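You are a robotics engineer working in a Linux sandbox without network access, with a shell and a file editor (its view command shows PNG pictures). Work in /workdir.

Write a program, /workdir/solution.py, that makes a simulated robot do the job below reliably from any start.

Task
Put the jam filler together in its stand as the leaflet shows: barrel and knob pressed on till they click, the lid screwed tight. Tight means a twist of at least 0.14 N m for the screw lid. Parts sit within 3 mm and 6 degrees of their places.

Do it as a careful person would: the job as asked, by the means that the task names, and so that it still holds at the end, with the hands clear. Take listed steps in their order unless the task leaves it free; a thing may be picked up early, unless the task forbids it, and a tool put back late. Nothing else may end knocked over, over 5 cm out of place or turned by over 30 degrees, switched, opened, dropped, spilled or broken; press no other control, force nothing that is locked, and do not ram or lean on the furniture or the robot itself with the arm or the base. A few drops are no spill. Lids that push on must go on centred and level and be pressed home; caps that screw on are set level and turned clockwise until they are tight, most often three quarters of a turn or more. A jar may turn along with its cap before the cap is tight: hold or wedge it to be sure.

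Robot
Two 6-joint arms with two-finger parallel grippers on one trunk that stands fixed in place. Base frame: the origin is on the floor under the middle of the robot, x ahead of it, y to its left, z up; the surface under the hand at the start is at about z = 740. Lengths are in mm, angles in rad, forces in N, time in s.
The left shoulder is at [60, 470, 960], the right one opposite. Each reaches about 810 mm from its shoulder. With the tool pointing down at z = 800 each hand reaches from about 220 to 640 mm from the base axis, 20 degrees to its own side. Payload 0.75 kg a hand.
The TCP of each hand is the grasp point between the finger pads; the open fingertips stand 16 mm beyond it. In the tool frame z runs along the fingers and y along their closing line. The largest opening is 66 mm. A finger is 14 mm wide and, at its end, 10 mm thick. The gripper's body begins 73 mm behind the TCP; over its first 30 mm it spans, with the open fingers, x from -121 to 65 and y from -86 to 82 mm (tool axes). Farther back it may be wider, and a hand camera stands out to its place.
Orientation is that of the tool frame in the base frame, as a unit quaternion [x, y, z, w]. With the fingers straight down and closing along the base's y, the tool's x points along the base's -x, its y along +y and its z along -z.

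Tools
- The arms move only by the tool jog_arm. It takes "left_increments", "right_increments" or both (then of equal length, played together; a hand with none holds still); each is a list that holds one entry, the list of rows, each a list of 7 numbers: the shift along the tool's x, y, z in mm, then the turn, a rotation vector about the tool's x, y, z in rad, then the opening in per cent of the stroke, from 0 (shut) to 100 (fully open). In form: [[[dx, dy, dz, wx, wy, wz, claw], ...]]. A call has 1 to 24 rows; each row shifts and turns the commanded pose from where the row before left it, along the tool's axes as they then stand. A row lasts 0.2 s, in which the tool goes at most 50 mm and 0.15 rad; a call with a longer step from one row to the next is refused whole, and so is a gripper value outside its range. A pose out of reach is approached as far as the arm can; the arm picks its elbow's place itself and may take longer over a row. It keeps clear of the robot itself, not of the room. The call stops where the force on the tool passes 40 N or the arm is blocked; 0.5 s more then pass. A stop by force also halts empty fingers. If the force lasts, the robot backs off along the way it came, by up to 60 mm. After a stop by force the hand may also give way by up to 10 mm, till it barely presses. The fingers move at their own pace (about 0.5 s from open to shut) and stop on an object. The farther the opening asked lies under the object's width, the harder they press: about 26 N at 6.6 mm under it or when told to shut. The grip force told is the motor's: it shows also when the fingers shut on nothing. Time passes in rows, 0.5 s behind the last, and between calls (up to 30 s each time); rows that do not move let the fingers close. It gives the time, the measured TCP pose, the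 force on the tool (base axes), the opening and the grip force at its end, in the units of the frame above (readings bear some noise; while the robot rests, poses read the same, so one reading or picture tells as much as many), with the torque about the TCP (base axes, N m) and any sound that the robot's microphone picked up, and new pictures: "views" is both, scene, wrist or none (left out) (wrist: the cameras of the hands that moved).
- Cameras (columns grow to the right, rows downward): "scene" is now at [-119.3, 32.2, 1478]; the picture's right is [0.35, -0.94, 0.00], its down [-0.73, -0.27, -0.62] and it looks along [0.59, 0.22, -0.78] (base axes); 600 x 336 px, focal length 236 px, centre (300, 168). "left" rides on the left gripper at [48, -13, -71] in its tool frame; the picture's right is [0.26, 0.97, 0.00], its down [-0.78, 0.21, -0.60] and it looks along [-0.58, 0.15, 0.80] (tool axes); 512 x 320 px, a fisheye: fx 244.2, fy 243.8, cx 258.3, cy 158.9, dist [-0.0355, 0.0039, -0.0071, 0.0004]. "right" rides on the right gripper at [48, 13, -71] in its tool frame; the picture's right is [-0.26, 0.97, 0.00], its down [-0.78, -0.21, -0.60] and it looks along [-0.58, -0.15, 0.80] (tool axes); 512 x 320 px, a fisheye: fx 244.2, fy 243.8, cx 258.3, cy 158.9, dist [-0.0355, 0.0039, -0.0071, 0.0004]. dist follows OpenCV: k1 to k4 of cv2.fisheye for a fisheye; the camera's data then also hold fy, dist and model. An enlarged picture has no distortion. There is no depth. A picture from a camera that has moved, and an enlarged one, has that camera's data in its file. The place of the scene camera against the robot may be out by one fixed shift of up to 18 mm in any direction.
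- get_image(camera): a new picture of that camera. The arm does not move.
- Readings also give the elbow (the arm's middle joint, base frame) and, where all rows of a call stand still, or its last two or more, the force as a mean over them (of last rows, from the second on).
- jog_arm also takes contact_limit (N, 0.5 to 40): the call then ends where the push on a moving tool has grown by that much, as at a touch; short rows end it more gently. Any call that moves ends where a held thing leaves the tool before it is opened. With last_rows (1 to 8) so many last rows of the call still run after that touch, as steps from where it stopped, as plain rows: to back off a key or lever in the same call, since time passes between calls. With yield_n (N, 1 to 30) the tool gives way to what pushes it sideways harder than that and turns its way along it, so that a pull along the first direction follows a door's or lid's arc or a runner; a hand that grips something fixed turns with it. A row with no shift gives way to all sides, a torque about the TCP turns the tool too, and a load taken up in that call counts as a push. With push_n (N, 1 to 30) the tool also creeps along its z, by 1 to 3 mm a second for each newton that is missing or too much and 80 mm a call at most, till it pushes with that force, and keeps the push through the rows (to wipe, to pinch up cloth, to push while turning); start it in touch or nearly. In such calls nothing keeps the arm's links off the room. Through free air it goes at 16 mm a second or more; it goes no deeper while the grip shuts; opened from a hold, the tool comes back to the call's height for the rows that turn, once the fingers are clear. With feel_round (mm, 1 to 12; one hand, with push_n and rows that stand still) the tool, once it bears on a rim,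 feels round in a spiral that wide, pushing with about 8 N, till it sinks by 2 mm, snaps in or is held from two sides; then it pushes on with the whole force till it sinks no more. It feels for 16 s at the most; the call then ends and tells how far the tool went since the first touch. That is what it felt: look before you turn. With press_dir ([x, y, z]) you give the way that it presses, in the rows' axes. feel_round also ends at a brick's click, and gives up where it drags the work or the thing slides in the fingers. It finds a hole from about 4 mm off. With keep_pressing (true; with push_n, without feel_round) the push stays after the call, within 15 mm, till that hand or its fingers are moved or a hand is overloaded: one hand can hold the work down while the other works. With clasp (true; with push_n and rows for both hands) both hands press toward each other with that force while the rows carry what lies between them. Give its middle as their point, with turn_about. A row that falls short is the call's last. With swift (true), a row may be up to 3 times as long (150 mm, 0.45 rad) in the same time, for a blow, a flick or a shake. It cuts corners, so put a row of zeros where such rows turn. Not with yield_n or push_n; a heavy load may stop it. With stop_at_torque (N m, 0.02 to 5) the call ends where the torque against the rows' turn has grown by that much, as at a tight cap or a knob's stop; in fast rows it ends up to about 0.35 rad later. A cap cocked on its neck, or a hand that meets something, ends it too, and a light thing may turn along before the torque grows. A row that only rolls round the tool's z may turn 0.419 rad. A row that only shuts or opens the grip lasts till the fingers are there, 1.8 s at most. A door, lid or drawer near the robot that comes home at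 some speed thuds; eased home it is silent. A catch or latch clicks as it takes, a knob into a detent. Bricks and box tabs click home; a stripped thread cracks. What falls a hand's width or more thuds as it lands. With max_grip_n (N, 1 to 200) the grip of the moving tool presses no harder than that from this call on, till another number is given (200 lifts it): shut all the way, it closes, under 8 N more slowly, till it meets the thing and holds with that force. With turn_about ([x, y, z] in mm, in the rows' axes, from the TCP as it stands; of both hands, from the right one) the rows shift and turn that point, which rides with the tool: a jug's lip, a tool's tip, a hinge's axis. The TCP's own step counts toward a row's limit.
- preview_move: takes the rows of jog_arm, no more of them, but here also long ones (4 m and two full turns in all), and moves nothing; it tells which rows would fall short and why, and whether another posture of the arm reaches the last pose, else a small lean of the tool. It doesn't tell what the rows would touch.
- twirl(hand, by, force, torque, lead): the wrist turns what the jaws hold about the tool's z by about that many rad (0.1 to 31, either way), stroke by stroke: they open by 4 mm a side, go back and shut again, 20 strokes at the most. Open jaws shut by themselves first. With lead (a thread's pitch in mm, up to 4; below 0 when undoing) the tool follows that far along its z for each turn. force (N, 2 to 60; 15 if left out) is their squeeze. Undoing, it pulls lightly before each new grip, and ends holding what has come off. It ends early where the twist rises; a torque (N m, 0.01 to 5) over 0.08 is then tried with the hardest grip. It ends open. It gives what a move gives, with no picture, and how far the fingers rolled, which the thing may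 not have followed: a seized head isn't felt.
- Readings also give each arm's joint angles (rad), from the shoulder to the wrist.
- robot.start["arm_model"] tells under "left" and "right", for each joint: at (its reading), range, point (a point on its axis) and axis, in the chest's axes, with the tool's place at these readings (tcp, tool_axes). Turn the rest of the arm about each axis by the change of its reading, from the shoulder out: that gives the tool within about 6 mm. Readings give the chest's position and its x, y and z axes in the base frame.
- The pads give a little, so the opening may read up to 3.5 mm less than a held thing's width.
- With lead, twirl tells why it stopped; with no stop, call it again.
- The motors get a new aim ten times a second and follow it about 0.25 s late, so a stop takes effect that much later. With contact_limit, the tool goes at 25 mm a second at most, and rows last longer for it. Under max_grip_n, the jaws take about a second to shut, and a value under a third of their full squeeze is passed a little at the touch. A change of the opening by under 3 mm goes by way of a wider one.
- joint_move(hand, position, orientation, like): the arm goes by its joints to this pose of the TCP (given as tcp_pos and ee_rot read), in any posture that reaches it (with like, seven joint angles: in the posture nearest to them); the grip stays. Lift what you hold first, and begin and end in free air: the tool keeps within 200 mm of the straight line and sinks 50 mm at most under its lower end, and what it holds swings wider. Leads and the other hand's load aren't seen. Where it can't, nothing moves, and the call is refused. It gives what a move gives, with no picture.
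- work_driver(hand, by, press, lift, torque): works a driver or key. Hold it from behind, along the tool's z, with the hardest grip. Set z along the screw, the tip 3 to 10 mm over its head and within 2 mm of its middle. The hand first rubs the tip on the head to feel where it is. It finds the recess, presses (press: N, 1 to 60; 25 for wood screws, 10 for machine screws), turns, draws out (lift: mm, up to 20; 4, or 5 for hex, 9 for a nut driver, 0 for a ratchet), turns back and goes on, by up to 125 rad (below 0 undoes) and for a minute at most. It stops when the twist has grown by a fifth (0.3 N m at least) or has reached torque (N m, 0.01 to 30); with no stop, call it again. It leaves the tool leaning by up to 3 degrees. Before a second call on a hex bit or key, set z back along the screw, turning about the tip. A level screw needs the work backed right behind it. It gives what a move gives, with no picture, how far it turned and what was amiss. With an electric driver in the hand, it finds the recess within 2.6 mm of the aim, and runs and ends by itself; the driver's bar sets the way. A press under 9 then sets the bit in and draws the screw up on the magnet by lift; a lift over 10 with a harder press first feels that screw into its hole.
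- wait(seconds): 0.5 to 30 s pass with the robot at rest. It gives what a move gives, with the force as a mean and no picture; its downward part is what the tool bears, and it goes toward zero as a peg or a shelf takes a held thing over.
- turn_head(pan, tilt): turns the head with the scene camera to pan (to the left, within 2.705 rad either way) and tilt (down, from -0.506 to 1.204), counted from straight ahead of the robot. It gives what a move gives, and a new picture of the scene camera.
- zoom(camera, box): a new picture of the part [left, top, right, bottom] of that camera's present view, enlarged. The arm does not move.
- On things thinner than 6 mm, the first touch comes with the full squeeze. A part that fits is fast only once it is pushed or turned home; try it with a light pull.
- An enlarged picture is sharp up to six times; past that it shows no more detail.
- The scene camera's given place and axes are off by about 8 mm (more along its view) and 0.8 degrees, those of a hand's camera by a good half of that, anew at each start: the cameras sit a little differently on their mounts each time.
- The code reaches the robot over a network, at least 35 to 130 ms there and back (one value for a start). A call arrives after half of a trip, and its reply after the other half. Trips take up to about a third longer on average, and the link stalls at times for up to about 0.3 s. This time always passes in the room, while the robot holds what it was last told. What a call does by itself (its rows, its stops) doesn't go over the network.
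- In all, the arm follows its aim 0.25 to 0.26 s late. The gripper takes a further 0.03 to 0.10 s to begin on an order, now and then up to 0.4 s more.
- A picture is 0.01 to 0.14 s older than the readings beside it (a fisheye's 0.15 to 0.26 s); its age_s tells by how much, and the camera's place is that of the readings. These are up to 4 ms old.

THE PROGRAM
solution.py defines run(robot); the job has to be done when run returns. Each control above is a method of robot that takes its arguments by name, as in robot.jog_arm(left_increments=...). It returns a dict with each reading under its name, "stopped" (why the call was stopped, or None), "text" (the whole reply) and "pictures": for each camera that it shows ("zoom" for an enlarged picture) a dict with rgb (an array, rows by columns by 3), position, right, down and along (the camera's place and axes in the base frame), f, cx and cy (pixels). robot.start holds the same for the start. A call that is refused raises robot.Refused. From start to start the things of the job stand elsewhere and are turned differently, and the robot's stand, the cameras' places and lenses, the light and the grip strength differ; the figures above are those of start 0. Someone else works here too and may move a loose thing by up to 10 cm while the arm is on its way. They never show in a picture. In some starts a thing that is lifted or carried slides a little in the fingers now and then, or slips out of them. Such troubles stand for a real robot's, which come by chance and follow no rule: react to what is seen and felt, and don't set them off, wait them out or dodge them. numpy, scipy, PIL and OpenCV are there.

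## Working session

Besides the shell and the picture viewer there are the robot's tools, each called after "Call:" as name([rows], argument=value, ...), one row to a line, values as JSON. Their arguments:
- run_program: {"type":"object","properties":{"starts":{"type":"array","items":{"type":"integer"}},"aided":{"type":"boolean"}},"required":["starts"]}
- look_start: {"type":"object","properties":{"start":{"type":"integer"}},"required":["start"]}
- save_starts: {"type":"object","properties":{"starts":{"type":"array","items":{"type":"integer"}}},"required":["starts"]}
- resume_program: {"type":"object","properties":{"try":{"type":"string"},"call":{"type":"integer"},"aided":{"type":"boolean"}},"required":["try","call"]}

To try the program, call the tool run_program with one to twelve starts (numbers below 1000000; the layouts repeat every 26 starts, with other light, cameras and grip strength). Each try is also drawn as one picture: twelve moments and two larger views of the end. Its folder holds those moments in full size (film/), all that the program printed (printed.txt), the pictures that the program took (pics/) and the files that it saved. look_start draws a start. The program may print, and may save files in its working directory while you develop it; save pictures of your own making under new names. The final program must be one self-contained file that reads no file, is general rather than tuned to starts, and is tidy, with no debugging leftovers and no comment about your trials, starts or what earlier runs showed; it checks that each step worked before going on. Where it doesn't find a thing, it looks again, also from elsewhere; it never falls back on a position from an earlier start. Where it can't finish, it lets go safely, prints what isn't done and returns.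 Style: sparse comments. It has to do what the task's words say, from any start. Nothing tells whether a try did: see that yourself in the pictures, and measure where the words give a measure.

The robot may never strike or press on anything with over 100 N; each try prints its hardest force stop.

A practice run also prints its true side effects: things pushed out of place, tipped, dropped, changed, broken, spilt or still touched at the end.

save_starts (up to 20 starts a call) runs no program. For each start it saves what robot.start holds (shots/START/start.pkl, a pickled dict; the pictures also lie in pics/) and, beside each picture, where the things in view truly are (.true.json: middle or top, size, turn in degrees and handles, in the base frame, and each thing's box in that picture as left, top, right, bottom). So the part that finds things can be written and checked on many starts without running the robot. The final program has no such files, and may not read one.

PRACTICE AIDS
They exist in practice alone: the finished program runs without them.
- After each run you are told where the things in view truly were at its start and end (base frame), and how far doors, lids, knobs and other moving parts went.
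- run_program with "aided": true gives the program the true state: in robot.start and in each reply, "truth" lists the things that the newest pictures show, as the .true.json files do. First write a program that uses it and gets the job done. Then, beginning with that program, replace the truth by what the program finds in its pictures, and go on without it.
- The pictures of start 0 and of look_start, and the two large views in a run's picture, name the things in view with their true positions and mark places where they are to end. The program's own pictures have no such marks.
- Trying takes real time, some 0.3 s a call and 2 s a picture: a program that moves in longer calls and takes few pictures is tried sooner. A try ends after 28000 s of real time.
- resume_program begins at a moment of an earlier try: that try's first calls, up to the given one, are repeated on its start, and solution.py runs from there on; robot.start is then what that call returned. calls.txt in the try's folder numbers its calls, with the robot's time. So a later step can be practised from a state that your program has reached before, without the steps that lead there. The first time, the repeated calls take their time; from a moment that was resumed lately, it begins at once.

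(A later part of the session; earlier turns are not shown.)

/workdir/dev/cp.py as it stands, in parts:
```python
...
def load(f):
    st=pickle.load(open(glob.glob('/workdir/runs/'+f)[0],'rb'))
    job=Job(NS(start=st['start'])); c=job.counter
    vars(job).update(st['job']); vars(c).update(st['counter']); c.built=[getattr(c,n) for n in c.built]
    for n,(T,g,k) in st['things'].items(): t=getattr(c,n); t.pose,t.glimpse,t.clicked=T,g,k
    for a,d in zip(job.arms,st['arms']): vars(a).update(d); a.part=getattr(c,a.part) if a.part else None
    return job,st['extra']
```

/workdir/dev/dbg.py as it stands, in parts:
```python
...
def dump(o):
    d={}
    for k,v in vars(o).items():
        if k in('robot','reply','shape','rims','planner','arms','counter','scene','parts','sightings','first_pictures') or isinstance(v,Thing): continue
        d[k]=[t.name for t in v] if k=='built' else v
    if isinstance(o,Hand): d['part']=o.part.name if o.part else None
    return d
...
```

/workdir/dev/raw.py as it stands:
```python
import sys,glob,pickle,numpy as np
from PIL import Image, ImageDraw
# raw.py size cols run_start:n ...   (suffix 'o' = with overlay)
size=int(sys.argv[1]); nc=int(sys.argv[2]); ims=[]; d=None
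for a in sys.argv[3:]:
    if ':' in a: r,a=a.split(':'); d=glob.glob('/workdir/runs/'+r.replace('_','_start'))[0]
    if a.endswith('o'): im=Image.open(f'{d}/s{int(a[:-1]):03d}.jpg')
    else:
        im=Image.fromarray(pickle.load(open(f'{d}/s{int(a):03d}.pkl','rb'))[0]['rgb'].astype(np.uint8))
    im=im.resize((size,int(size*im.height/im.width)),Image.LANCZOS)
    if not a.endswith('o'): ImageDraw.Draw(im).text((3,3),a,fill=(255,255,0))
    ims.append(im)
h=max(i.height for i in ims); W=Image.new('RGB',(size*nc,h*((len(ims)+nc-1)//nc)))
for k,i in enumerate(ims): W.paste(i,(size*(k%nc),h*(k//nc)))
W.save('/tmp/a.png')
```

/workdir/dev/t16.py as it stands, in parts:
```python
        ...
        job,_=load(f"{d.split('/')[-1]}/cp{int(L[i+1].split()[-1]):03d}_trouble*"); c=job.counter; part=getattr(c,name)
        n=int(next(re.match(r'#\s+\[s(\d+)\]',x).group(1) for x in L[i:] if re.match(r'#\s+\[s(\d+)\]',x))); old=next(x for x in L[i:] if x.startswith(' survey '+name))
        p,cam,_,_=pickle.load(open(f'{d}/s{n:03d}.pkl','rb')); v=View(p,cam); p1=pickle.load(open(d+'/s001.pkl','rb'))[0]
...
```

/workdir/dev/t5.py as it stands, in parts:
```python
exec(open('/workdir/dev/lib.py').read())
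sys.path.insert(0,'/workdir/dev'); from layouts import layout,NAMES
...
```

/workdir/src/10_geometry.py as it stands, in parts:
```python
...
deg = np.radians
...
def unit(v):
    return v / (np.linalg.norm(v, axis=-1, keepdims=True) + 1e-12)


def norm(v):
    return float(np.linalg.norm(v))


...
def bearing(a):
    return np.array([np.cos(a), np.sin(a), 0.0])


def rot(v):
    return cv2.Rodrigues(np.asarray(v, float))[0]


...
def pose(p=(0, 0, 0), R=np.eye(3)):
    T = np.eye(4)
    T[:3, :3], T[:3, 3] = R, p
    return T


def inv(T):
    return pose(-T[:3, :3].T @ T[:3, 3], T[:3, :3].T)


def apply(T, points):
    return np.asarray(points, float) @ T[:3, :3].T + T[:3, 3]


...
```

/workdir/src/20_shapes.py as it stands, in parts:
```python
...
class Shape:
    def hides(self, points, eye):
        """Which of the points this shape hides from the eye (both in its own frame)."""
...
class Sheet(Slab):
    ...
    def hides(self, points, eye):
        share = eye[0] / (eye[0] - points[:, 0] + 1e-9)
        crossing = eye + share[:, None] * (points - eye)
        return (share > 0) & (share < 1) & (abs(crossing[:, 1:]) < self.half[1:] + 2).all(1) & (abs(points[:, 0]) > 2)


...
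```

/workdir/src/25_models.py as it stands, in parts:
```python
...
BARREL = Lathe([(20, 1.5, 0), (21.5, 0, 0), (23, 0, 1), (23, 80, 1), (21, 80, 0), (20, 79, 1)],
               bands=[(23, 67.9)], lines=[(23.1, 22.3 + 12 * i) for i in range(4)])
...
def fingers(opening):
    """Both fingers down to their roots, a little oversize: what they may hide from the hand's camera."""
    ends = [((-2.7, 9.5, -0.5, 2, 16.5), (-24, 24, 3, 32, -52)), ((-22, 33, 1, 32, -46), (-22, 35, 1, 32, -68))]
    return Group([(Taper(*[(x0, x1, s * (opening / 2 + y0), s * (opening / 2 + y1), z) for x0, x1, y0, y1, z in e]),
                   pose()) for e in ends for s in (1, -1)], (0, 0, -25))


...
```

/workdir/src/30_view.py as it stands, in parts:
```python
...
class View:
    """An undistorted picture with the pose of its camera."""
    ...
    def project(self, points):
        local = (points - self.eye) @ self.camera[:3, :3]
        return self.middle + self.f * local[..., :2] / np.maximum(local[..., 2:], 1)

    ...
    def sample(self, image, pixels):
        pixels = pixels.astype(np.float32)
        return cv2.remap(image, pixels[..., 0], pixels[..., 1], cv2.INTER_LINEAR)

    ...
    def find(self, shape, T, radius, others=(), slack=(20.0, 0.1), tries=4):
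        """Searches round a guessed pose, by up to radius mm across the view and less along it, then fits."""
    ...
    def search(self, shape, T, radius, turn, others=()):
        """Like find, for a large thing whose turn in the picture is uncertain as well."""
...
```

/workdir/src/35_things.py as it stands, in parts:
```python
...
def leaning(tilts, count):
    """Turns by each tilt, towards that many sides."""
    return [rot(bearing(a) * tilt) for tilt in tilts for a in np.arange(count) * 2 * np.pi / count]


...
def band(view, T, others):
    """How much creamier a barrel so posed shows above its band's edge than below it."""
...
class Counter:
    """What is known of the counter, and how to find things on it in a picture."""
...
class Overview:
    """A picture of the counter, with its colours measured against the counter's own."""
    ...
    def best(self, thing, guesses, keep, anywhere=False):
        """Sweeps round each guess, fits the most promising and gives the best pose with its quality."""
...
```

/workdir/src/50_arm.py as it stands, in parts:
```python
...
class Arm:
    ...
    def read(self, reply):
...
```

View /tmp/a.png

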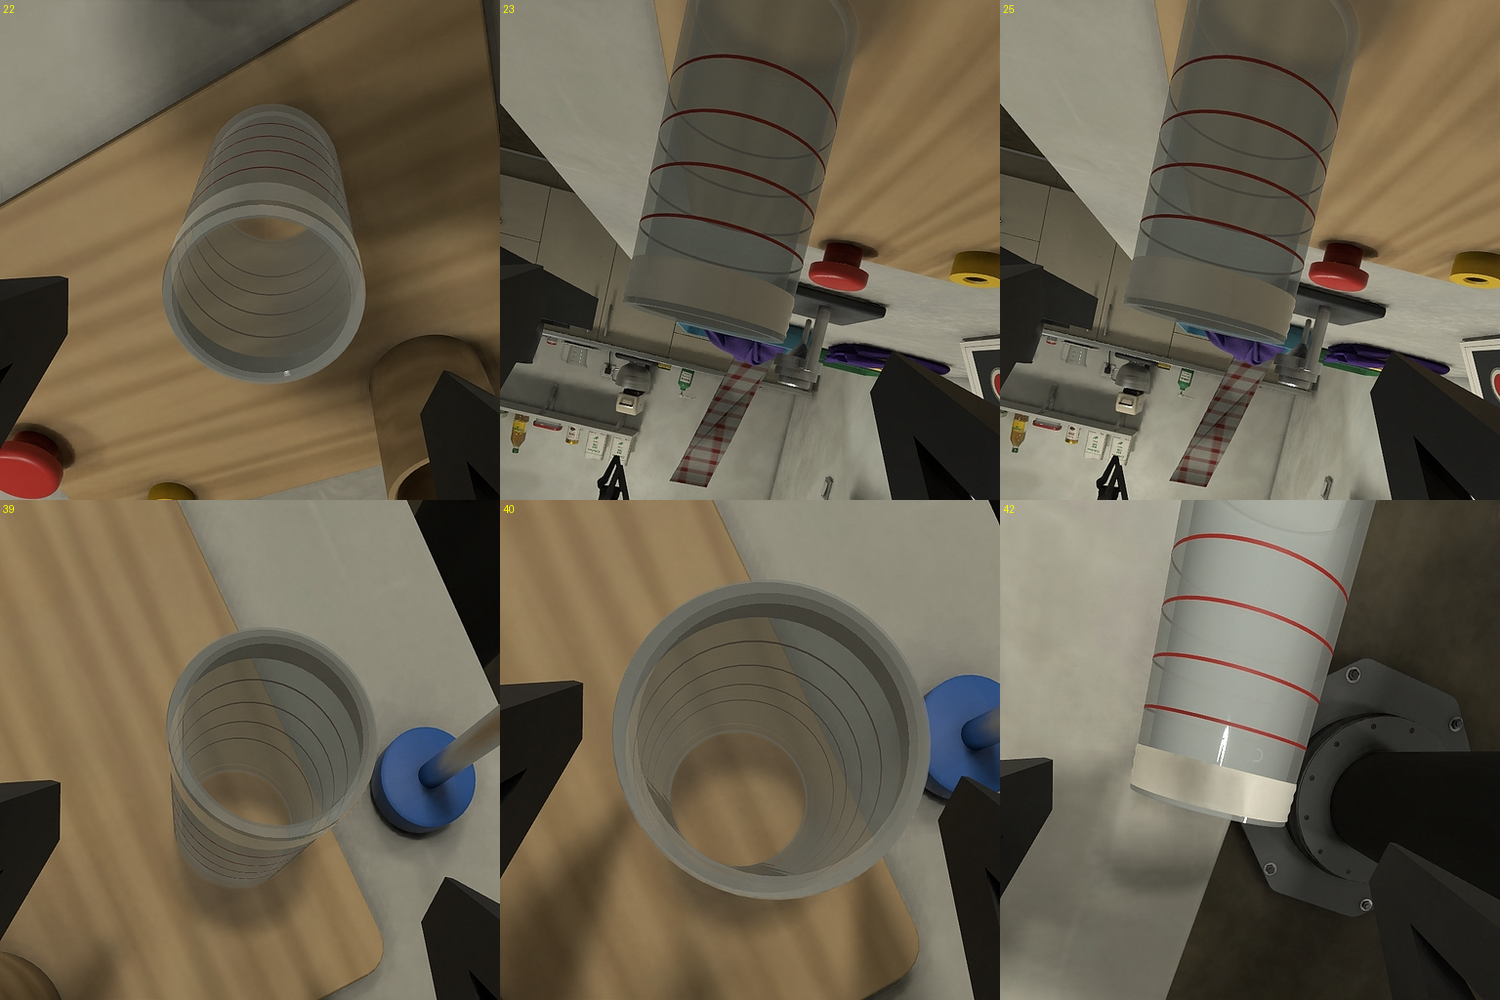

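View /tmp/b.png

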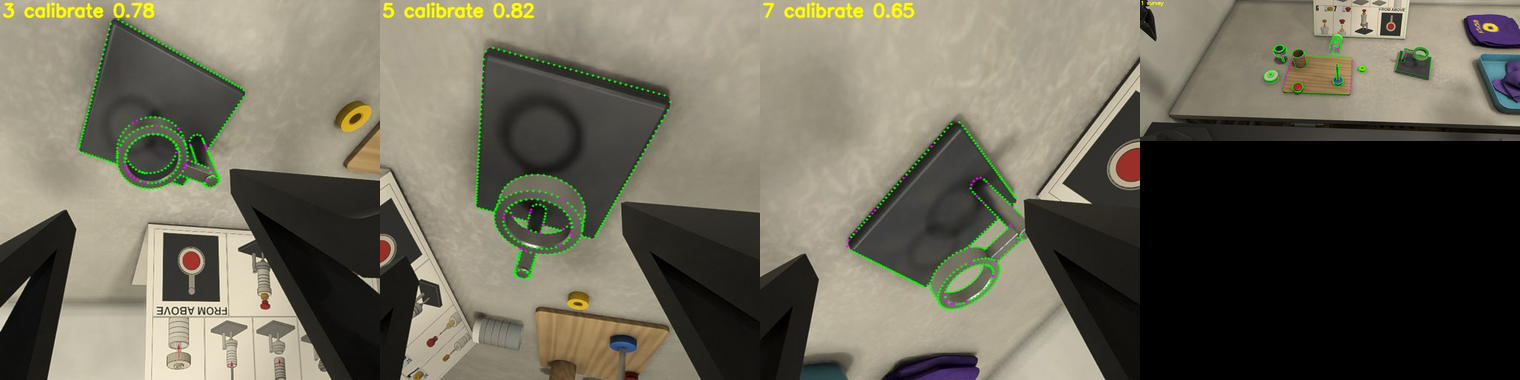

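```bash
cd /workdir; echo costs; for f in runs/03[4-8]*/log.txt; do grep adjust $f | tail -1 | sed 's/.*cost//'; done | sort -n | tr '\n' ' '; echo; echo shifts; grep -h "^ calibrate" runs/03[4-8]*/log.txt | python3 -c "
import sys,re,numpy as np
L=[l for l in sys.stdin]
v=[np.linalg.norm(np.array(re.findall(r'\[([^\]]*)\]',l)[0].split(),float)) for l in L]
print(np.sort(v).round()[-40:])"; echo press; for f in runs/03[4-8]*/log.txt; do grep -A1 "  press 4 " $f | grep -v '^--' | sed 's/.*\] \[ *[-0-9.]* *[-0-9.]* *\([-0-9.]*\) *\].*/\1/' | cut -c1-7| tr '\n' ' '; echo -n '| '; done; echo; sed -n 366,374p runs/038_start143/calls.txt
```

```text
costs
 3.1  3.1  3.2  3.3  3.9  4.1  4.2  4.4  4.7  4.8  4.8  5.2  5.2  5.3  5.4  5.4  5.5  5.5  5.6  5.6  5.8  5.8  5.9  5.9  6.0  6.0  6.5  6.6  6.7  6.8  7.1  7.4  7.4  7.8  7.9  7.9  8.2  8.3  8.4  8.6  8.6  8.7  8.9  9.1  10.1  13.7  19.8  77.8 
shifts
[18. 18. 18. 18. 18. 18. 19. 19. 19. 21. 21. 21. 21. 22. 22. 22. 23. 23.
 23. 24. 24. 24. 24. 25. 26. 26. 26. 26. 27. 28. 29. 29. 29. 30. 30. 32.
 32. 33. 33. 54.]
press
| | | | | | | | | | | | 8.9 16.4 11.5 15.8 14.5 18.7 | 8.6 14.3 15.3 16.1 11.3 20.4 | 9.5 16.5 10.2 19.7 10.3 18.5 | 4.6 21.9 14.3 14.5 4.8 20.8 | 8.2 11.8 4.3 20.8 5.4 17.1 | 3.7 20.5 15.3 15.3 5.9 15.9 | 11.4 19. 5.4 14.1 10. 19.8 | | 10.3 15.7 11.8 14.5 9.6 15.5 | | 4.3 21.7 5. 13.4 6.1 21.7 | | 7.2 15.2 13. 15.9 4.1 15.2 | 6.8 17.4 2.9 14.1 5.3 17.5 6.9 20.5 3. 18.6 3.7 18. | 5.8 21. 9.8 18.2 9.4 18.6 | 11.1 23.3 3.1 13.2 4.6 15.3 | 12.4 18.6 15.5 14. 4.2 18.6 | 9.5 20.8 2.3 13.8 7. 18.7 | 4.3 19.7 1.9 20. 12.9 15.9 | 13.9 16.7 4.7 20.6 15.8 18.6 | 5.4 19.1 4.7 15.6 7.9 16.7 | 9.5 13.1 14.5 17.7 13.1 16.7 | 9.5 21. 17.3 21.2 12.2 17.5 | | | 4.3 19.2 3.1 14.7 15.4 17.2 | 9.8 20.2 12.1 16.2 12.1 17. | 2.8 12.6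 10.6 13.7 5.4 17.5 | 5.6 20.1 12.5  TROUBL 7. 15.7 11.2 19.8 | 11. 18.2 10.2 20.6 11.6 19.9 | 3.6 10.8 12.4 15.2 15.1 15.9 | 3.3 19.3 6. 21.8 8.9 12.2 | 4.5 19.1 2.8 18.1 16.5 20.3 | 9.6 20.4 9.2 16.2 4.6 13.1 | 13.8 19.2 14.3 19.6 13.4 17.9 | 7. 16.9 6.8 19. 9.7 14.8 | 6.1 17.2 4.8 17.9 8.6 20.6 | 
366 422.6 s jog_arm
367 423.5 s jog_arm
368 424.3 s jog_arm
369 425.0 s jog_arm
370 425.8 s jog_arm
371 426.7 s jog_arm
372 427.5 s jog_arm
373 429.1 s wait
374 430.1 s jog_arm
```

```bash
cd /workdir; grep -n -B22 -A22 "does not come down" runs/038_start146/log.txt | grep -v "change\|settle" | cut -c1-200; grep -n -B12 -A3 "held thing" runs/038_start146/log.txt | grep -v settle | cut -c1-200
```

```text
159- checkpoint nozzle_lowered 166
160-   press 0 0.4 [-0.2 -0.1] [4.1 1.  0.2] -1.74 0.15 
161- checkpoint nozzle 171
162- assembly 0.78 [-0.6  0.3 -0.2] tilt 0.6
163-#    [s28]
164- inspect nozzle 0.72 [ 0.4 -0.4 -0.1] tilt 0.2
165-#    [s29]
166- plan barrel: left grip 0 lean 10 cost 0.2+0.1+3.1 (array([362., -12., 740.]), array([0., 0., 1.]))
167- sight barrel 0.72 [-1.9  1.7  0.7] tilt 0.5 hover 0.6
168-#    [s30]
169-#   band 0.13094722429911315 -0.03106229623158724
171- sight barrel 0.74 [0.6 0.4 0.2] tilt 0.5 hover 0.9
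172-#    [s31]
173-#   band 0.1539954439798989 -0.028756806055704742
175- gripped 44.4 force 24.4
176- load 0.79 [ 0.  -1.5 -0.7] [ 0.4  0.3 -0.4]
177-#    [s32]
178-#   lower 8.8 11.2 [1.8 0.7] [1.3 0.3 6.8] 
179-#   lower 6.8 11.0 [ 1.3 -0. ] [0.1 2.6 7.2] 
180-   lowered to 11.0 [ 1.3 -0. ] [0.1 2.6 7.2]
181: TROUBLE the barrel does not come down on the counter
182- checkpoint trouble 196
183- survey board 0.76 [480.9 201.5 744.5]
184- survey stand 0.68 [ 514.4 -154.1  744. ]
193- survey knob 0.87 (array([521.7,  22.6, 751.6]), 0)
202- survey collar 0.80 (array([413.2,  88.9, 755.1]), 0)
38- calibrate left 0.74 [ 1.1  6.7 -0.6] [ 0.2 -0.5  0.2]
39-#    [s13]
40- adjust [ 0.   0.   0.3 -1.   0.6 -4.5 -0.3 -0.2  0.4  2.   0.9 -1.2] [-5.2  5.8 -2.2] [0.1 0.2 0.2] cost 8.4
41- checkpoint calibrated 59
42- plan nozzle: left grip 0 lean 70 cost 2.2+0.4+10.8 (array([336.8,  72.2, 743.1]), array([ 0.3, -0.9,  0.3]))
43- sight nozzle 0.72 [1.  2.1 0.1] tilt 0.4 hover 0.1
44-#    [s14]
46- sight nozzle 0.75 [-0.2 -0.1  0.3] tilt 0.4 hover 0.4
47-#    [s15]
49- gripped 51.0 force 23.9
50: TROUBLE the left arm was stopped (stopped (left hand): the held thing left the tool; the commanded pose is now the measured one)
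51- checkpoint trouble 73
52- survey board 0.71 [480.7 201.5 744.8]
53- survey stand 0.84 [ 514.3 -154.2  744.1]
```

```bash
cd /workdir; sed -n 182,260p runs/038_start146/log.txt | grep -v "change\|settle" | cut -c1-200; sed -n 188,202p runs/038_start146/calls.txt; python3 dev/raw.py 600 3 038_146:32o 33o 34o; grep -n "adjust" runs/03[4-8]*/log.txt | awk '{c=$NF; if (c>12) print $1,c}'
```

```text
 checkpoint trouble 196
 survey board 0.76 [480.9 201.5 744.5]
 survey stand 0.68 [ 514.4 -154.1  744. ]
 survey knob 0.87 (array([521.7,  22.6, 751.6]), 0)
 survey collar 0.80 (array([413.2,  88.9, 755.1]), 0)
 survey piston 0.79 (array([346.3, 276.5, 796.6]), 0)
 survey lid 0.75 (array([350.3, 168.9, 751.1]), 0)
#   band 0.07914634227752682 0.0014659802118932586
 survey barrel 0.72 (array([382. ,  -6.2, 780.1]), 0)
   on the stand? 0.11 [ 508.9 -151.   846.3]
#    [s33]
 plan barrel: right grip 0 lean 10 cost 0.1+0.1+0.0 None
 sight barrel 0.73 [ 3.7 -1.1  0.6] tilt 0.8 hover 0.3
#    [s34]
#   band 0.0795270633697509 0.012066191037495622
 sight barrel 0.76 [ 0.1 -1.1 -0.2] tilt 0.7 hover 0.2
#    [s35]
#   band 0.08306987603505461 0.01124679406483986
 gripped 45.0 force 23.4
 load 0.81 [1.5 1.  9.1] [-0.8 -0.7  0.2]
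#    [s36]
 assembly 0.72 [ 2.2 -1.3 -0.9] tilt 0.8
#    [s37]
 load 0.80 [-0.4 -0.   0.4] [ 0.1 -0.   0.1]
#    [s38]
188 249.9 s jog_arm
189 250.8 s joint_move
190 252.3 s joint_move
191 253.2 s joint_move
192 254.3 s wait
193 254.4 s zoom
194 256.2 s jog_arm
195 257.0 s jog_arm
196 257.9 s jog_arm
197 259.5 s wait
198 261.1 s wait
199 262.9 s jog_arm
200 263.9 s joint_move
201 266.1 s joint_move
202 267.3 s turn_head
runs/036_start128/log.txt:30: 12.3
runs/036_start128/log.txt:33: 13.5
runs/036_start128/log.txt:36: 13.7
runs/038_start142/log.txt:25: 76.3
runs/038_start142/log.txt:30: 77.1
runs/038_start142/log.txt:35: 77.3
runs/038_start142/log.txt:38: 77.8
runs/038_start145/log.txt:25: 17.1
runs/038_start145/log.txt:30: 18.5
runs/038_start145/log.txt:35: 19.4
runs/038_start145/log.txt:38: 19.8
```

View /tmp/a.png

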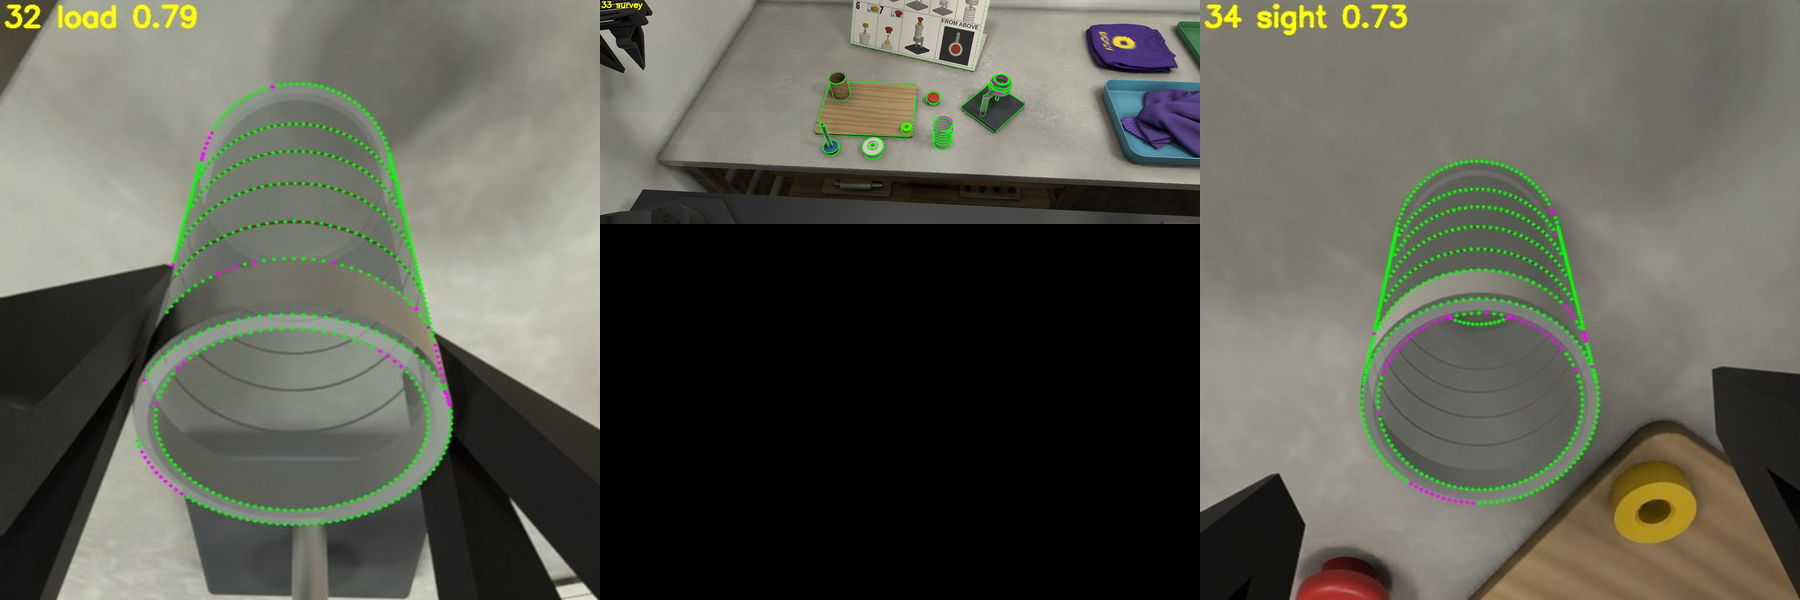

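```bash
cd /workdir; sed -n 10,40p runs/038_start145/log.txt | grep -v "^#" | cut -c1-200;  sed -n 10,40p runs/036_start128/log.txt | grep -v "^#" | cut -c1-200
```

```text
 gauge right 0.71 [-4.9  1.8  2.4]
 calibrate right 0.83 [-20.3  24.6   7.3] [ 2.9  1.7 -0.7]
 adjust [-0.3  0.2  0.2 -3.1  0.9 -0.2 -0.   0.  -0.   0.  -0.  -0. ] [-3.3  2.7 -2.4] [0.1 0.2 0.1] cost 0.8
 gauge right 0.86 [-5.7  1.9  3.1]
 calibrate right 0.57 [ 1.  -7.   1.4] [-1.7 -0.2  0.7]
 adjust [-0.3  0.3  0.3 -2.8  0.6  0.1 -0.   0.  -0.  -0.  -0.   0. ] [-3.5  1.7 -2.5] [0.1 0.2 0. ] cost 8.6
 gauge right 0.78 [-5.3  1.4  3.5]
 calibrate right 0.67 [-5.9  5.2 -0.2] [0.7 2.  0.2]
 adjust [-0.4  0.1  0.4 -3.   1.1 -0.5 -0.   0.  -0.  -0.   0.   0. ] [-4.   0.6 -2.9] [0.  0.2 0. ] cost 17.1
 gauge left 0.81 [4.9 0.2 1.9]
 calibrate left 0.64 [-2.4  4.6  4.9] [-1.6 -0.8  0.9]
 adjust [ 0.4  0.2  0.2 -2.9  1.1 -0.5 -0.5  0.5 -0.2  0.9  1.   0.5] [-10.    3.8  -0.5] [0.1 0.3 0.2] cost 18.5
 gauge left 0.92 [ 5.2 -0.7  2.2]
 calibrate left 0.75 [-3.4 -2.1 -1.7] [-0.5  0.6 -0.3]
 adjust [ 0.6  0.2  0.2 -2.9  1.1 -0.6 -0.5  0.2 -0.   1.1  1.4  0.9] [-11.3   4.7  -0.7] [0.2 0.4 0.3] cost 19.4
 calibrate left 0.75 [ 1.7  2.9 -0.1] [ 0.2 -0.2  0.1]
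 adjust [ 0.7  0.2  0.2 -2.9  1.1 -0.6 -0.7  0.   0.1  1.1  1.5  0.5] [-11.8   5.1  -1. ] [0.2 0.4 0.3] cost 19.8
 checkpoint calibrated 55
 plan nozzle: left grip 0 lean 20 cost 0.3+3.0+0.0 None
 gauge right 0.72 [-3.3 -0.7  2. ]
 calibrate right 0.79 [10.2 22.2  8.7] [ 1.7 -3.4  0.8]
 adjust [-0.3  0.   0.1  0.6  3.6  0.5  0.   0.  -0.  -0.   0.  -0. ] [-3.3  3.8 -3.5] [0.1 0.2 0.1] cost 1.0
 gauge right 0.75 [-2.9 -0.   0.9]
 calibrate right 0.61 [ 0.6 -4.6  2.6] [-1.2 -0.7 -0.1]
 adjust [ 0.1  0.1  0.1  0.8  3.5  1.7 -0.   0.   0.  -0.   0.  -0. ] [-3.5  4.3 -3.7] [0.2 0.2 0.1] cost 5.8
 gauge right 0.82 [-3.5 -1.1  1.9]
 calibrate right 0.75 [-2.9  0.9 -0.8] [0.9 0.3 0.1]
 adjust [-0.3  0.1  0.   0.7  3.8  1.1  0.   0.  -0.   0.   0.  -0. ] [-3.8  2.  -3.4] [0.1 0.2 0. ] cost 7.9
 gauge left 0.89 [-5.3  1.4  1.2]
 calibrate left 0.74 [ 3.5 11.  -4.8] [-1.6  3.7  3.6]
 adjust [-0.7  0.4 -0.3  0.7  3.8  1.  -1.5 -0.2  0.3  2.8 -2.   2.1] [-3.8  2.5  2.7] [ 0.5 -0.  -0.4] cost 12.3
 calibrate left 0.76 [ 5.5 -1.4  2.9] [-0.2 -0.2 -0. ]
 adjust [-1.   0.3 -0.3  0.7  3.8  1.  -1.4  0.1  0.2  2.5 -2.4  2.9] [-1.4  1.   1.2] [ 0.5 -0.1 -0.5] cost 13.5
 calibrate left 0.71 [ 0.9  2.1 -0.1] [-0.1  0.2  0. ]
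 adjust [-1.   0.3 -0.3  0.6  3.8  1.1 -1.5 -0.2  0.4  2.5 -2.4  3.1] [-1.9  1.1  1.4] [ 0.4 -0.  -0.5] cost 13.7
 checkpoint calibrated 51
 plan nozzle: left grip 0 lean 70 cost 2.2+0.4+12.1 (array([276.1,   6.7, 743.1]), array([ 0.9, -0.2,  0.3]))
 sight nozzle 0.76 [ 6.5 -0.9  1.4] tilt 0.9 hover 1.4
```

```bash
cd /workdir; export OMP_NUM_THREADS=1; cat > dev/t17.py <<'E'
exec(open('/workdir/dev/lib.py').read())
import glob,re,os
def log(*a,**k): pass
out=[]
for f in sorted(glob.glob('runs/0[23]*/log.txt'))[int(sys.argv[1])::2]:
    L=open(f).read().split('\n'); d=os.path.dirname(f)
    for i,l in enumerate(L):
        if l.startswith(' sight barrel') or l.startswith(' inspect barrel'):
            m=re.search(r'\[s(\d+)\]',L[i+1]); 
            if not m or not os.path.exists(p:=f'{d}/s{int(m[1]):03d}.pkl'): continue
            pic,cam,ex,text=pickle.load(open(p,'rb'))
            if ex is None or len(ex)!=3: continue
            v=View(pic,cam); oth=[(fingers(ex[2]),ex[1])]
            T,q=v.find(BARREL,ex[0],15,oth,slack=(15,0.15))
            if q>0.58: out.append((p,T,q,oth))
        if l.startswith(' survey barrel'):
            m=re.search(r'array\(\[([^\]]*)\]\), (\d+)',l)
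            s=[x for x in (re.search(r'\[s(\d+)\]',k) for k in L[i:i+14]) if x]
            if not m or not s or not os.path.exists(p:=f'{d}/s{int(s[0][1]):03d}.pkl'): continue
            pic,cam,ex,text=pickle.load(open(p,'rb')); v=View(pic,cam)
            c=Counter(); c.edge=(0,200); o=Overview(v,c); cen=np.array(m[1].split(','),float)
            tilt=int(m[2]); Rs=[np.eye(3)] if abs(tilt-90)>40 else leaning([np.pi/2],30)
            T,q=o.best(c.barrel,[(pose(cen-R@(40*Z),R),8) for R in Rs],4,anywhere=True)
            if q>0.55: out.append((p,T,q,[]))
pickle.dump([(p,T,q,[(None,o[0][1])] if o else []) for p,T,q,o in out],open(f'/tmp/bar{sys.argv[1]}.pkl','wb')); print(len(out))
E
python3 dev/t17.py 0 & python3 dev/t17.py 1; wait
```

```text
240
219
```

```bash
cd /workdir; export OMP_NUM_THREADS=1; cat > dev/t18.py <<'E'
exec(open('/workdir/dev/lib.py').read())
def log(*a,**k): pass
D=pickle.load(open('/tmp/bar0.pkl','rb'))+pickle.load(open('/tmp/bar1.pkl','rb'))
HS=np.arange(59,79.1,0.5)
def prof(view,T,others):
    eye = apply(inv(T), view.eye)
    side = np.array([23 * bearing(a) for a in np.arctan2(eye[1], eye[0]) + deg(np.arange(-60, 61, 5))])
    points = apply(T, side + np.outer(HS, Z)[:, None])
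    pixels = view.project(points)
    shown = ((pixels > 0) & (pixels < view.size - 1)).all((0, 2))
    for shape, at in others:
        shown &= ~shape.hides(apply(inv(at), points[24]), apply(inv(at), view.eye))
    facing=(unit(eye-side-68*Z)*side/23).sum(1)
    return view.sample(view.log, pixels),shown,facing,np.linalg.norm(pixels[20]-pixels[18],axis=1)
out=[]
for p,T,q,o in D:
    pic,cam,ex,text=pickle.load(open(p,'rb')); v=View(pic,cam)
    oth=[(fingers(ex[2]),ex[1])] if o else []
    F=T@pose(Z*80,rot(X*np.pi))
    out.append(dict(p=p,T=T,q=q,text=text,old=(band(v,T,oth),band(v,F,oth)),prof=(prof(v,T,oth),prof(v,F,oth))))
pickle.dump(out,open('/tmp/barprof.pkl','wb'))
E
python3 dev/t18.py; cat > dev/t19.py <<'E'
import pickle,numpy as np
np.set_printoptions(precision=3,suppress=True,linewidth=200)
D=pickle.load(open('/tmp/barprof.pkl','rb')); HS=np.arange(59,79.1,0.5)
def at(c,a,b): return c[(HS>=a)&(HS<=b)].mean(0)
def new(pr):
    c,shown,facing,ppm=pr; shown=shown&(facing>0.1)
    if shown.sum()<5: return None
    s=at(c,69.5,71)-at(c,65,66.5); tr=(at(c,74,75.5)-at(c,69.5,71)+at(c,65,66.5)-at(c,60.5,62))/2
    return np.median((s-tr)[shown],0),np.median(s[shown],0)
rows=[]
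for d in D:
    a,b=new(d['prof'][0]),new(d['prof'][1]); old=d['old'][0]-d['old'][1]
    if a is None or b is None: continue
    w=lambda v:v@(1.03,.03,-.97)
    rows.append((d['p'][5:],d['text'][:7],d['T'][2,2],old,w(a[0])-w(b[0]),w(a[1])-w(b[1]),abs(a[0].mean())-abs(b[0].mean()),np.median(d['prof'][0][2])))
R=np.array([r[2:] for r in rows]); print(len(R))
tr=np.where(abs(R[:,0])>0.8,np.sign(R[:,0]),np.sign(R[:,1]+R[:,2]+R[:,3]))
for k,n in ((1,'old'),(2,'detr'),(3,'narrow'),(4,'lum')):
    for nm,sel in (('head',np.array([r[1].startswith('survey') for r in rows])),('hand',np.array([not r[1].startswith('survey') for r in rows]))):
        x=np.sort((R[:,k]*tr)[sel]); print(n,nm,len(x),x[:8],np.percentile(x,[10,25,50]))
for r,t in zip(rows,tr):
    if min(r[4]*t,r[3]*t)<0.015: print(r[0],r[1],np.array(r[2:])*[1,t,t,t,t,1])
E
python3 dev/t19.py
```

```text
446
old head 127 [0.048 0.05  0.051 0.051 0.052 0.053 0.055 0.055] [0.069 0.08  0.093]
old hand 319 [-0.033 -0.03  -0.03  -0.029 -0.028 -0.025 -0.022 -0.021] [0.037 0.064 0.076]
detr head 127 [0.038 0.04  0.041 0.044 0.046 0.049 0.05  0.053] [0.058 0.068 0.078]
detr hand 319 [-0.012 -0.008  0.002  0.005  0.006  0.009  0.009  0.011] [0.051 0.067 0.085]
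narrow head 127 [0.054 0.055 0.055 0.055 0.056 0.058 0.059 0.062] [0.063 0.072 0.089]
narrow hand 319 [-0.002  0.001  0.001  0.004  0.004  0.007  0.009  0.009] [0.044 0.065 0.083]
lum head 127 [0.002 0.019 0.024 0.025 0.025 0.026 0.032 0.034] [0.148 0.207 0.234]
lum hand 319 [-0.053 -0.041 -0.029 -0.024 -0.014 -0.014 -0.013 -0.008] [0.044 0.104 0.191]
035_start118/s022.pkl sight 0 [ 1.    -0.014  0.051  0.04   0.068  0.336]
035_start118/s023.pkl sight 0 [ 1.    -0.016  0.086  0.037  0.035  0.395]
035_start124/s024.pkl sight 0 [1.    0.025 0.013 0.027 0.093 0.148]
035_start124/s025.pkl sight 0 [1.    0.035 0.009 0.02  0.013 0.212]
036_start130/s027.pkl sight 0 [-0.004  0.041  0.013  0.001  0.103  0.786]
036_start136/s023.pkl sight 0 [1.    0.009 0.059 0.045 0.242 0.271]
036_start136/s024.pkl sight 0 [1.    0.012 0.085 0.066 0.169 0.347]
029_start18/s030.pkl sight 0 [1.    0.002 0.035 0.021 0.189 0.132]
029_start18/s031.pkl sight 0 [1.    0.013 0.025 0.02  0.119 0.221]
029_start18/s033.pkl sight 0 [1.    0.002 0.057 0.033 0.176 0.135]
029_start18/s034.pkl sight 0 [1.    0.011 0.005 0.017 0.101 0.214]
038_start144/s022.pkl sight 0 [ 1.    -0.021  0.019  0.004  0.214  0.252]
038_start144/s024.pkl sight 0 [ 1.    -0.03  -0.008 -0.002  0.204  0.257]
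038_start144/s026.pkl sight 0 [ 1.    -0.033  0.009  0.007  0.185  0.256]
038_start144/s028.pkl sight 0 [ 1.    -0.03   0.011  0.009  0.195  0.262]
038_start144/s030.pkl sight 0 [ 1.    -0.025  0.02   0.009  0.203  0.261]
038_start144/s032.pkl sight 0 [ 1.    -0.022  0.029  0.024  0.202  0.263]
038_start144/s034.pkl sight 0 [ 1.    -0.029  0.002  0.001  0.202  0.259]
038_start144/s036.pkl sight 0 [ 1.    -0.021  0.006  0.015  0.191  0.257]
038_start144/s038.pkl sight 0 [ 1.    -0.028 -0.012  0.004  0.188  0.261]
```

```bash
cd /workdir; cat > dev/t19.py <<'E'
import pickle,numpy as np
np.set_printoptions(precision=3,suppress=True,linewidth=200)
D=pickle.load(open('/tmp/barprof.pkl','rb')); HS=np.arange(59,79.1,0.5)
def at(c,l): return c[np.isin(HS,l)].mean(0)
def new(pr,f,up,dn,neutral):
    c,shown,facing,ppm=pr; shown=shown&(facing>f)
    if shown.sum()<5: return neutral
    return np.median(((at(c,up)-at(c,dn))@(1.03,.03,-.97))[shown])
tr=np.array([np.sign(d['T'][2,2]) if abs(d['T'][2,2])>0.8 else np.sign(d['old'][0]-d['old'][1]) for d in D])
head=np.array([d['text'].startswith('survey') for d in D])
for up,dn in (([71,73.5,76],[65,63,61]),([70,71,72],[66,65,64]),([69.5,70.5,71.5],[66.5,65.5,64.5])):
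  for f in (0,0.2,0.3,0.4):
    x=np.array([new(d['prof'][0],f,up,dn,0.035)-new(d['prof'][1],f,up,dn,0.035) for d in D])*tr
    print(up,f,'head',np.sort(x[head])[:4],'hand',np.sort(x[~head])[:6],'share>0.025',(x[~head]>0.025).mean().round(2))
E
python3 dev/t19.py
```

```text
[71, 73.5, 76] 0 head [0.048 0.05  0.051 0.051] hand [-0.033 -0.03  -0.03  -0.029 -0.028 -0.025] share>0.025 0.92
[71, 73.5, 76] 0.2 head [0.048 0.05  0.051 0.051] hand [-0.036 -0.034 -0.032 -0.032 -0.031 -0.03 ] share>0.025 0.89
[71, 73.5, 76] 0.3 head [0.048 0.051 0.052 0.055] hand [-0.068 -0.068 -0.068 -0.067 -0.066 -0.065] share>0.025 0.82
[71, 73.5, 76] 0.4 head [0.036 0.04  0.041 0.042] hand [-0.11  -0.061 -0.001  0.     0.     0.   ] share>0.025 0.54
[70, 71, 72] 0 head [0.053 0.054 0.056 0.057] hand [-0.026 -0.024 -0.024 -0.023 -0.02  -0.018] share>0.025 0.96
[70, 71, 72] 0.2 head [0.053 0.054 0.056 0.057] hand [-0.032 -0.03  -0.026 -0.023 -0.017 -0.016] share>0.025 0.92
[70, 71, 72] 0.3 head [0.057 0.057 0.061 0.062] hand [-0.07  -0.068 -0.066 -0.064 -0.064 -0.063] share>0.025 0.83
[70, 71, 72] 0.4 head [0.039 0.042 0.043 0.043] hand [-0.109 -0.047 -0.003 -0.     0.     0.   ] share>0.025 0.54
[69.5, 70.5, 71.5] 0 head [0.044 0.045 0.049 0.049] hand [-0.023 -0.022 -0.017 -0.016 -0.016 -0.015] share>0.025 0.95
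[69.5, 70.5, 71.5] 0.2 head [0.044 0.045 0.049 0.049] hand [-0.026 -0.022 -0.021 -0.015 -0.014 -0.014] share>0.025 0.92
[69.5, 70.5, 71.5] 0.3 head [0.049 0.055 0.055 0.055] hand [-0.072 -0.066 -0.065 -0.064 -0.064 -0.063] share>0.025 0.84
[69.5, 70.5, 71.5] 0.4 head [0.038 0.039 0.041 0.041] hand [-0.11  -0.046 -0.003 -0.002  0.     0.   ] share>0.025 0.54
```

```bash
cd /workdir; cat > dev/t19.py <<'E'
import pickle,numpy as np
np.set_printoptions(precision=3,suppress=True,linewidth=200)
D=pickle.load(open('/tmp/barprof.pkl','rb')); HS=np.arange(59,79.1,0.5)
def at(c,l): return c[np.isin(HS,l)].mean(0)
def new(pr,up,dn,k,neutral,ab):
    c,shown,facing,ppm=pr; shown=shown&(facing>0)
    if shown.sum()<5: return neutral
    s=np.median((at(c,up)-at(c,dn))[shown],0); w=s@(1.03,.03,-.97)
    return w+k*(abs(s.mean()) if ab else s.mean())
tr=np.array([np.sign(d['T'][2,2]) if abs(d['T'][2,2])>0.8 else np.sign(d['old'][0]-d['old'][1]) for d in D])
head=np.array([d['text'].startswith('survey') for d in D])
for up,dn in (([70,71,72],[66,65,64]),([69.5,70.5,71.5],[66.5,65.5,64.5])):
  for ab in (0,1):
   for k in (0.1,0.2,0.3,0.5):
    n=0.035+0.06*k
    x=np.array([new(d['prof'][0],up,dn,k,n,ab)-new(d['prof'][1],up,dn,k,n,ab) for d in D])*tr
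    print(up,ab,k,'head',np.sort(x[head])[:4],'hand',np.sort(x[~head])[:8],'share>0.025',(x[~head]>0.025).mean().round(2))
E
python3 dev/t19.py
```

```text
[70, 71, 72] 0 0.1 head [0.073 0.074 0.074 0.075] hand [-0.004 -0.     0.007  0.01   0.011  0.011  0.016  0.02 ] share>0.025 0.96
[70, 71, 72] 0 0.2 head [0.082 0.083 0.084 0.085] hand [-0.033 -0.023 -0.018 -0.     0.01   0.012  0.015  0.016] share>0.025 0.97
[70, 71, 72] 0 0.3 head [0.091 0.092 0.093 0.094] hand [-0.073 -0.057 -0.053 -0.012 -0.    -0.     0.011  0.015] share>0.025 0.97
[70, 71, 72] 0 0.5 head [0.11  0.11  0.11  0.111] hand [-0.153 -0.126 -0.122 -0.066 -0.026 -0.019 -0.014 -0.01 ] share>0.025 0.96
[70, 71, 72] 1 0.1 head [0.072 0.072 0.073 0.074] hand [-0.004 -0.     0.01   0.011  0.018  0.018  0.02   0.022] share>0.025 0.97
[70, 71, 72] 1 0.2 head [0.078 0.079 0.08  0.082] hand [-0.     0.01   0.015  0.019  0.023  0.027  0.028  0.03 ] share>0.025 0.98
[70, 71, 72] 1 0.3 head [0.083 0.087 0.087 0.089] hand [-0.     0.018  0.024  0.027  0.029  0.032  0.032  0.035] share>0.025 0.99
[70, 71, 72] 1 0.5 head [0.092 0.102 0.102 0.104] hand [-0.     0.024  0.035  0.036  0.038  0.039  0.041  0.041] share>0.025 0.99
[69.5, 70.5, 71.5] 0 0.1 head [0.067 0.071 0.071 0.071] hand [-0.001 -0.     0.008  0.013  0.014  0.015  0.019  0.023] share>0.025 0.97
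[69.5, 70.5, 71.5] 0 0.2 head [0.076 0.08  0.081 0.081] hand [-0.026 -0.021 -0.006 -0.     0.007  0.009  0.009  0.019] share>0.025 0.97
[69.5, 70.5, 71.5] 0 0.3 head [0.086 0.089 0.09  0.09 ] hand [-0.066 -0.055 -0.04  -0.019 -0.005 -0.     0.016  0.018] share>0.025 0.97
[69.5, 70.5, 71.5] 0 0.5 head [0.105 0.105 0.107 0.109] hand [-0.147 -0.123 -0.109 -0.076 -0.029 -0.018 -0.012 -0.004] share>0.025 0.96
[69.5, 70.5, 71.5] 1 0.1 head [0.064 0.068 0.068 0.069] hand [-0.001 -0.     0.008  0.014  0.021  0.022  0.023  0.023] share>0.025 0.98
[69.5, 70.5, 71.5] 1 0.2 head [0.071 0.075 0.075 0.076] hand [-0.     0.009  0.019  0.023  0.031  0.033  0.034  0.034] share>0.025 0.99
[69.5, 70.5, 71.5] 1 0.3 head [0.078 0.079 0.082 0.084] hand [-0.     0.019  0.023  0.031  0.038  0.038  0.039  0.039] share>0.025 0.99
[69.5, 70.5, 71.5] 1 0.5 head [0.088 0.092 0.095 0.098] hand [-0.     0.031  0.033  0.036  0.039  0.043  0.048  0.048] share>0.025 1.0
```

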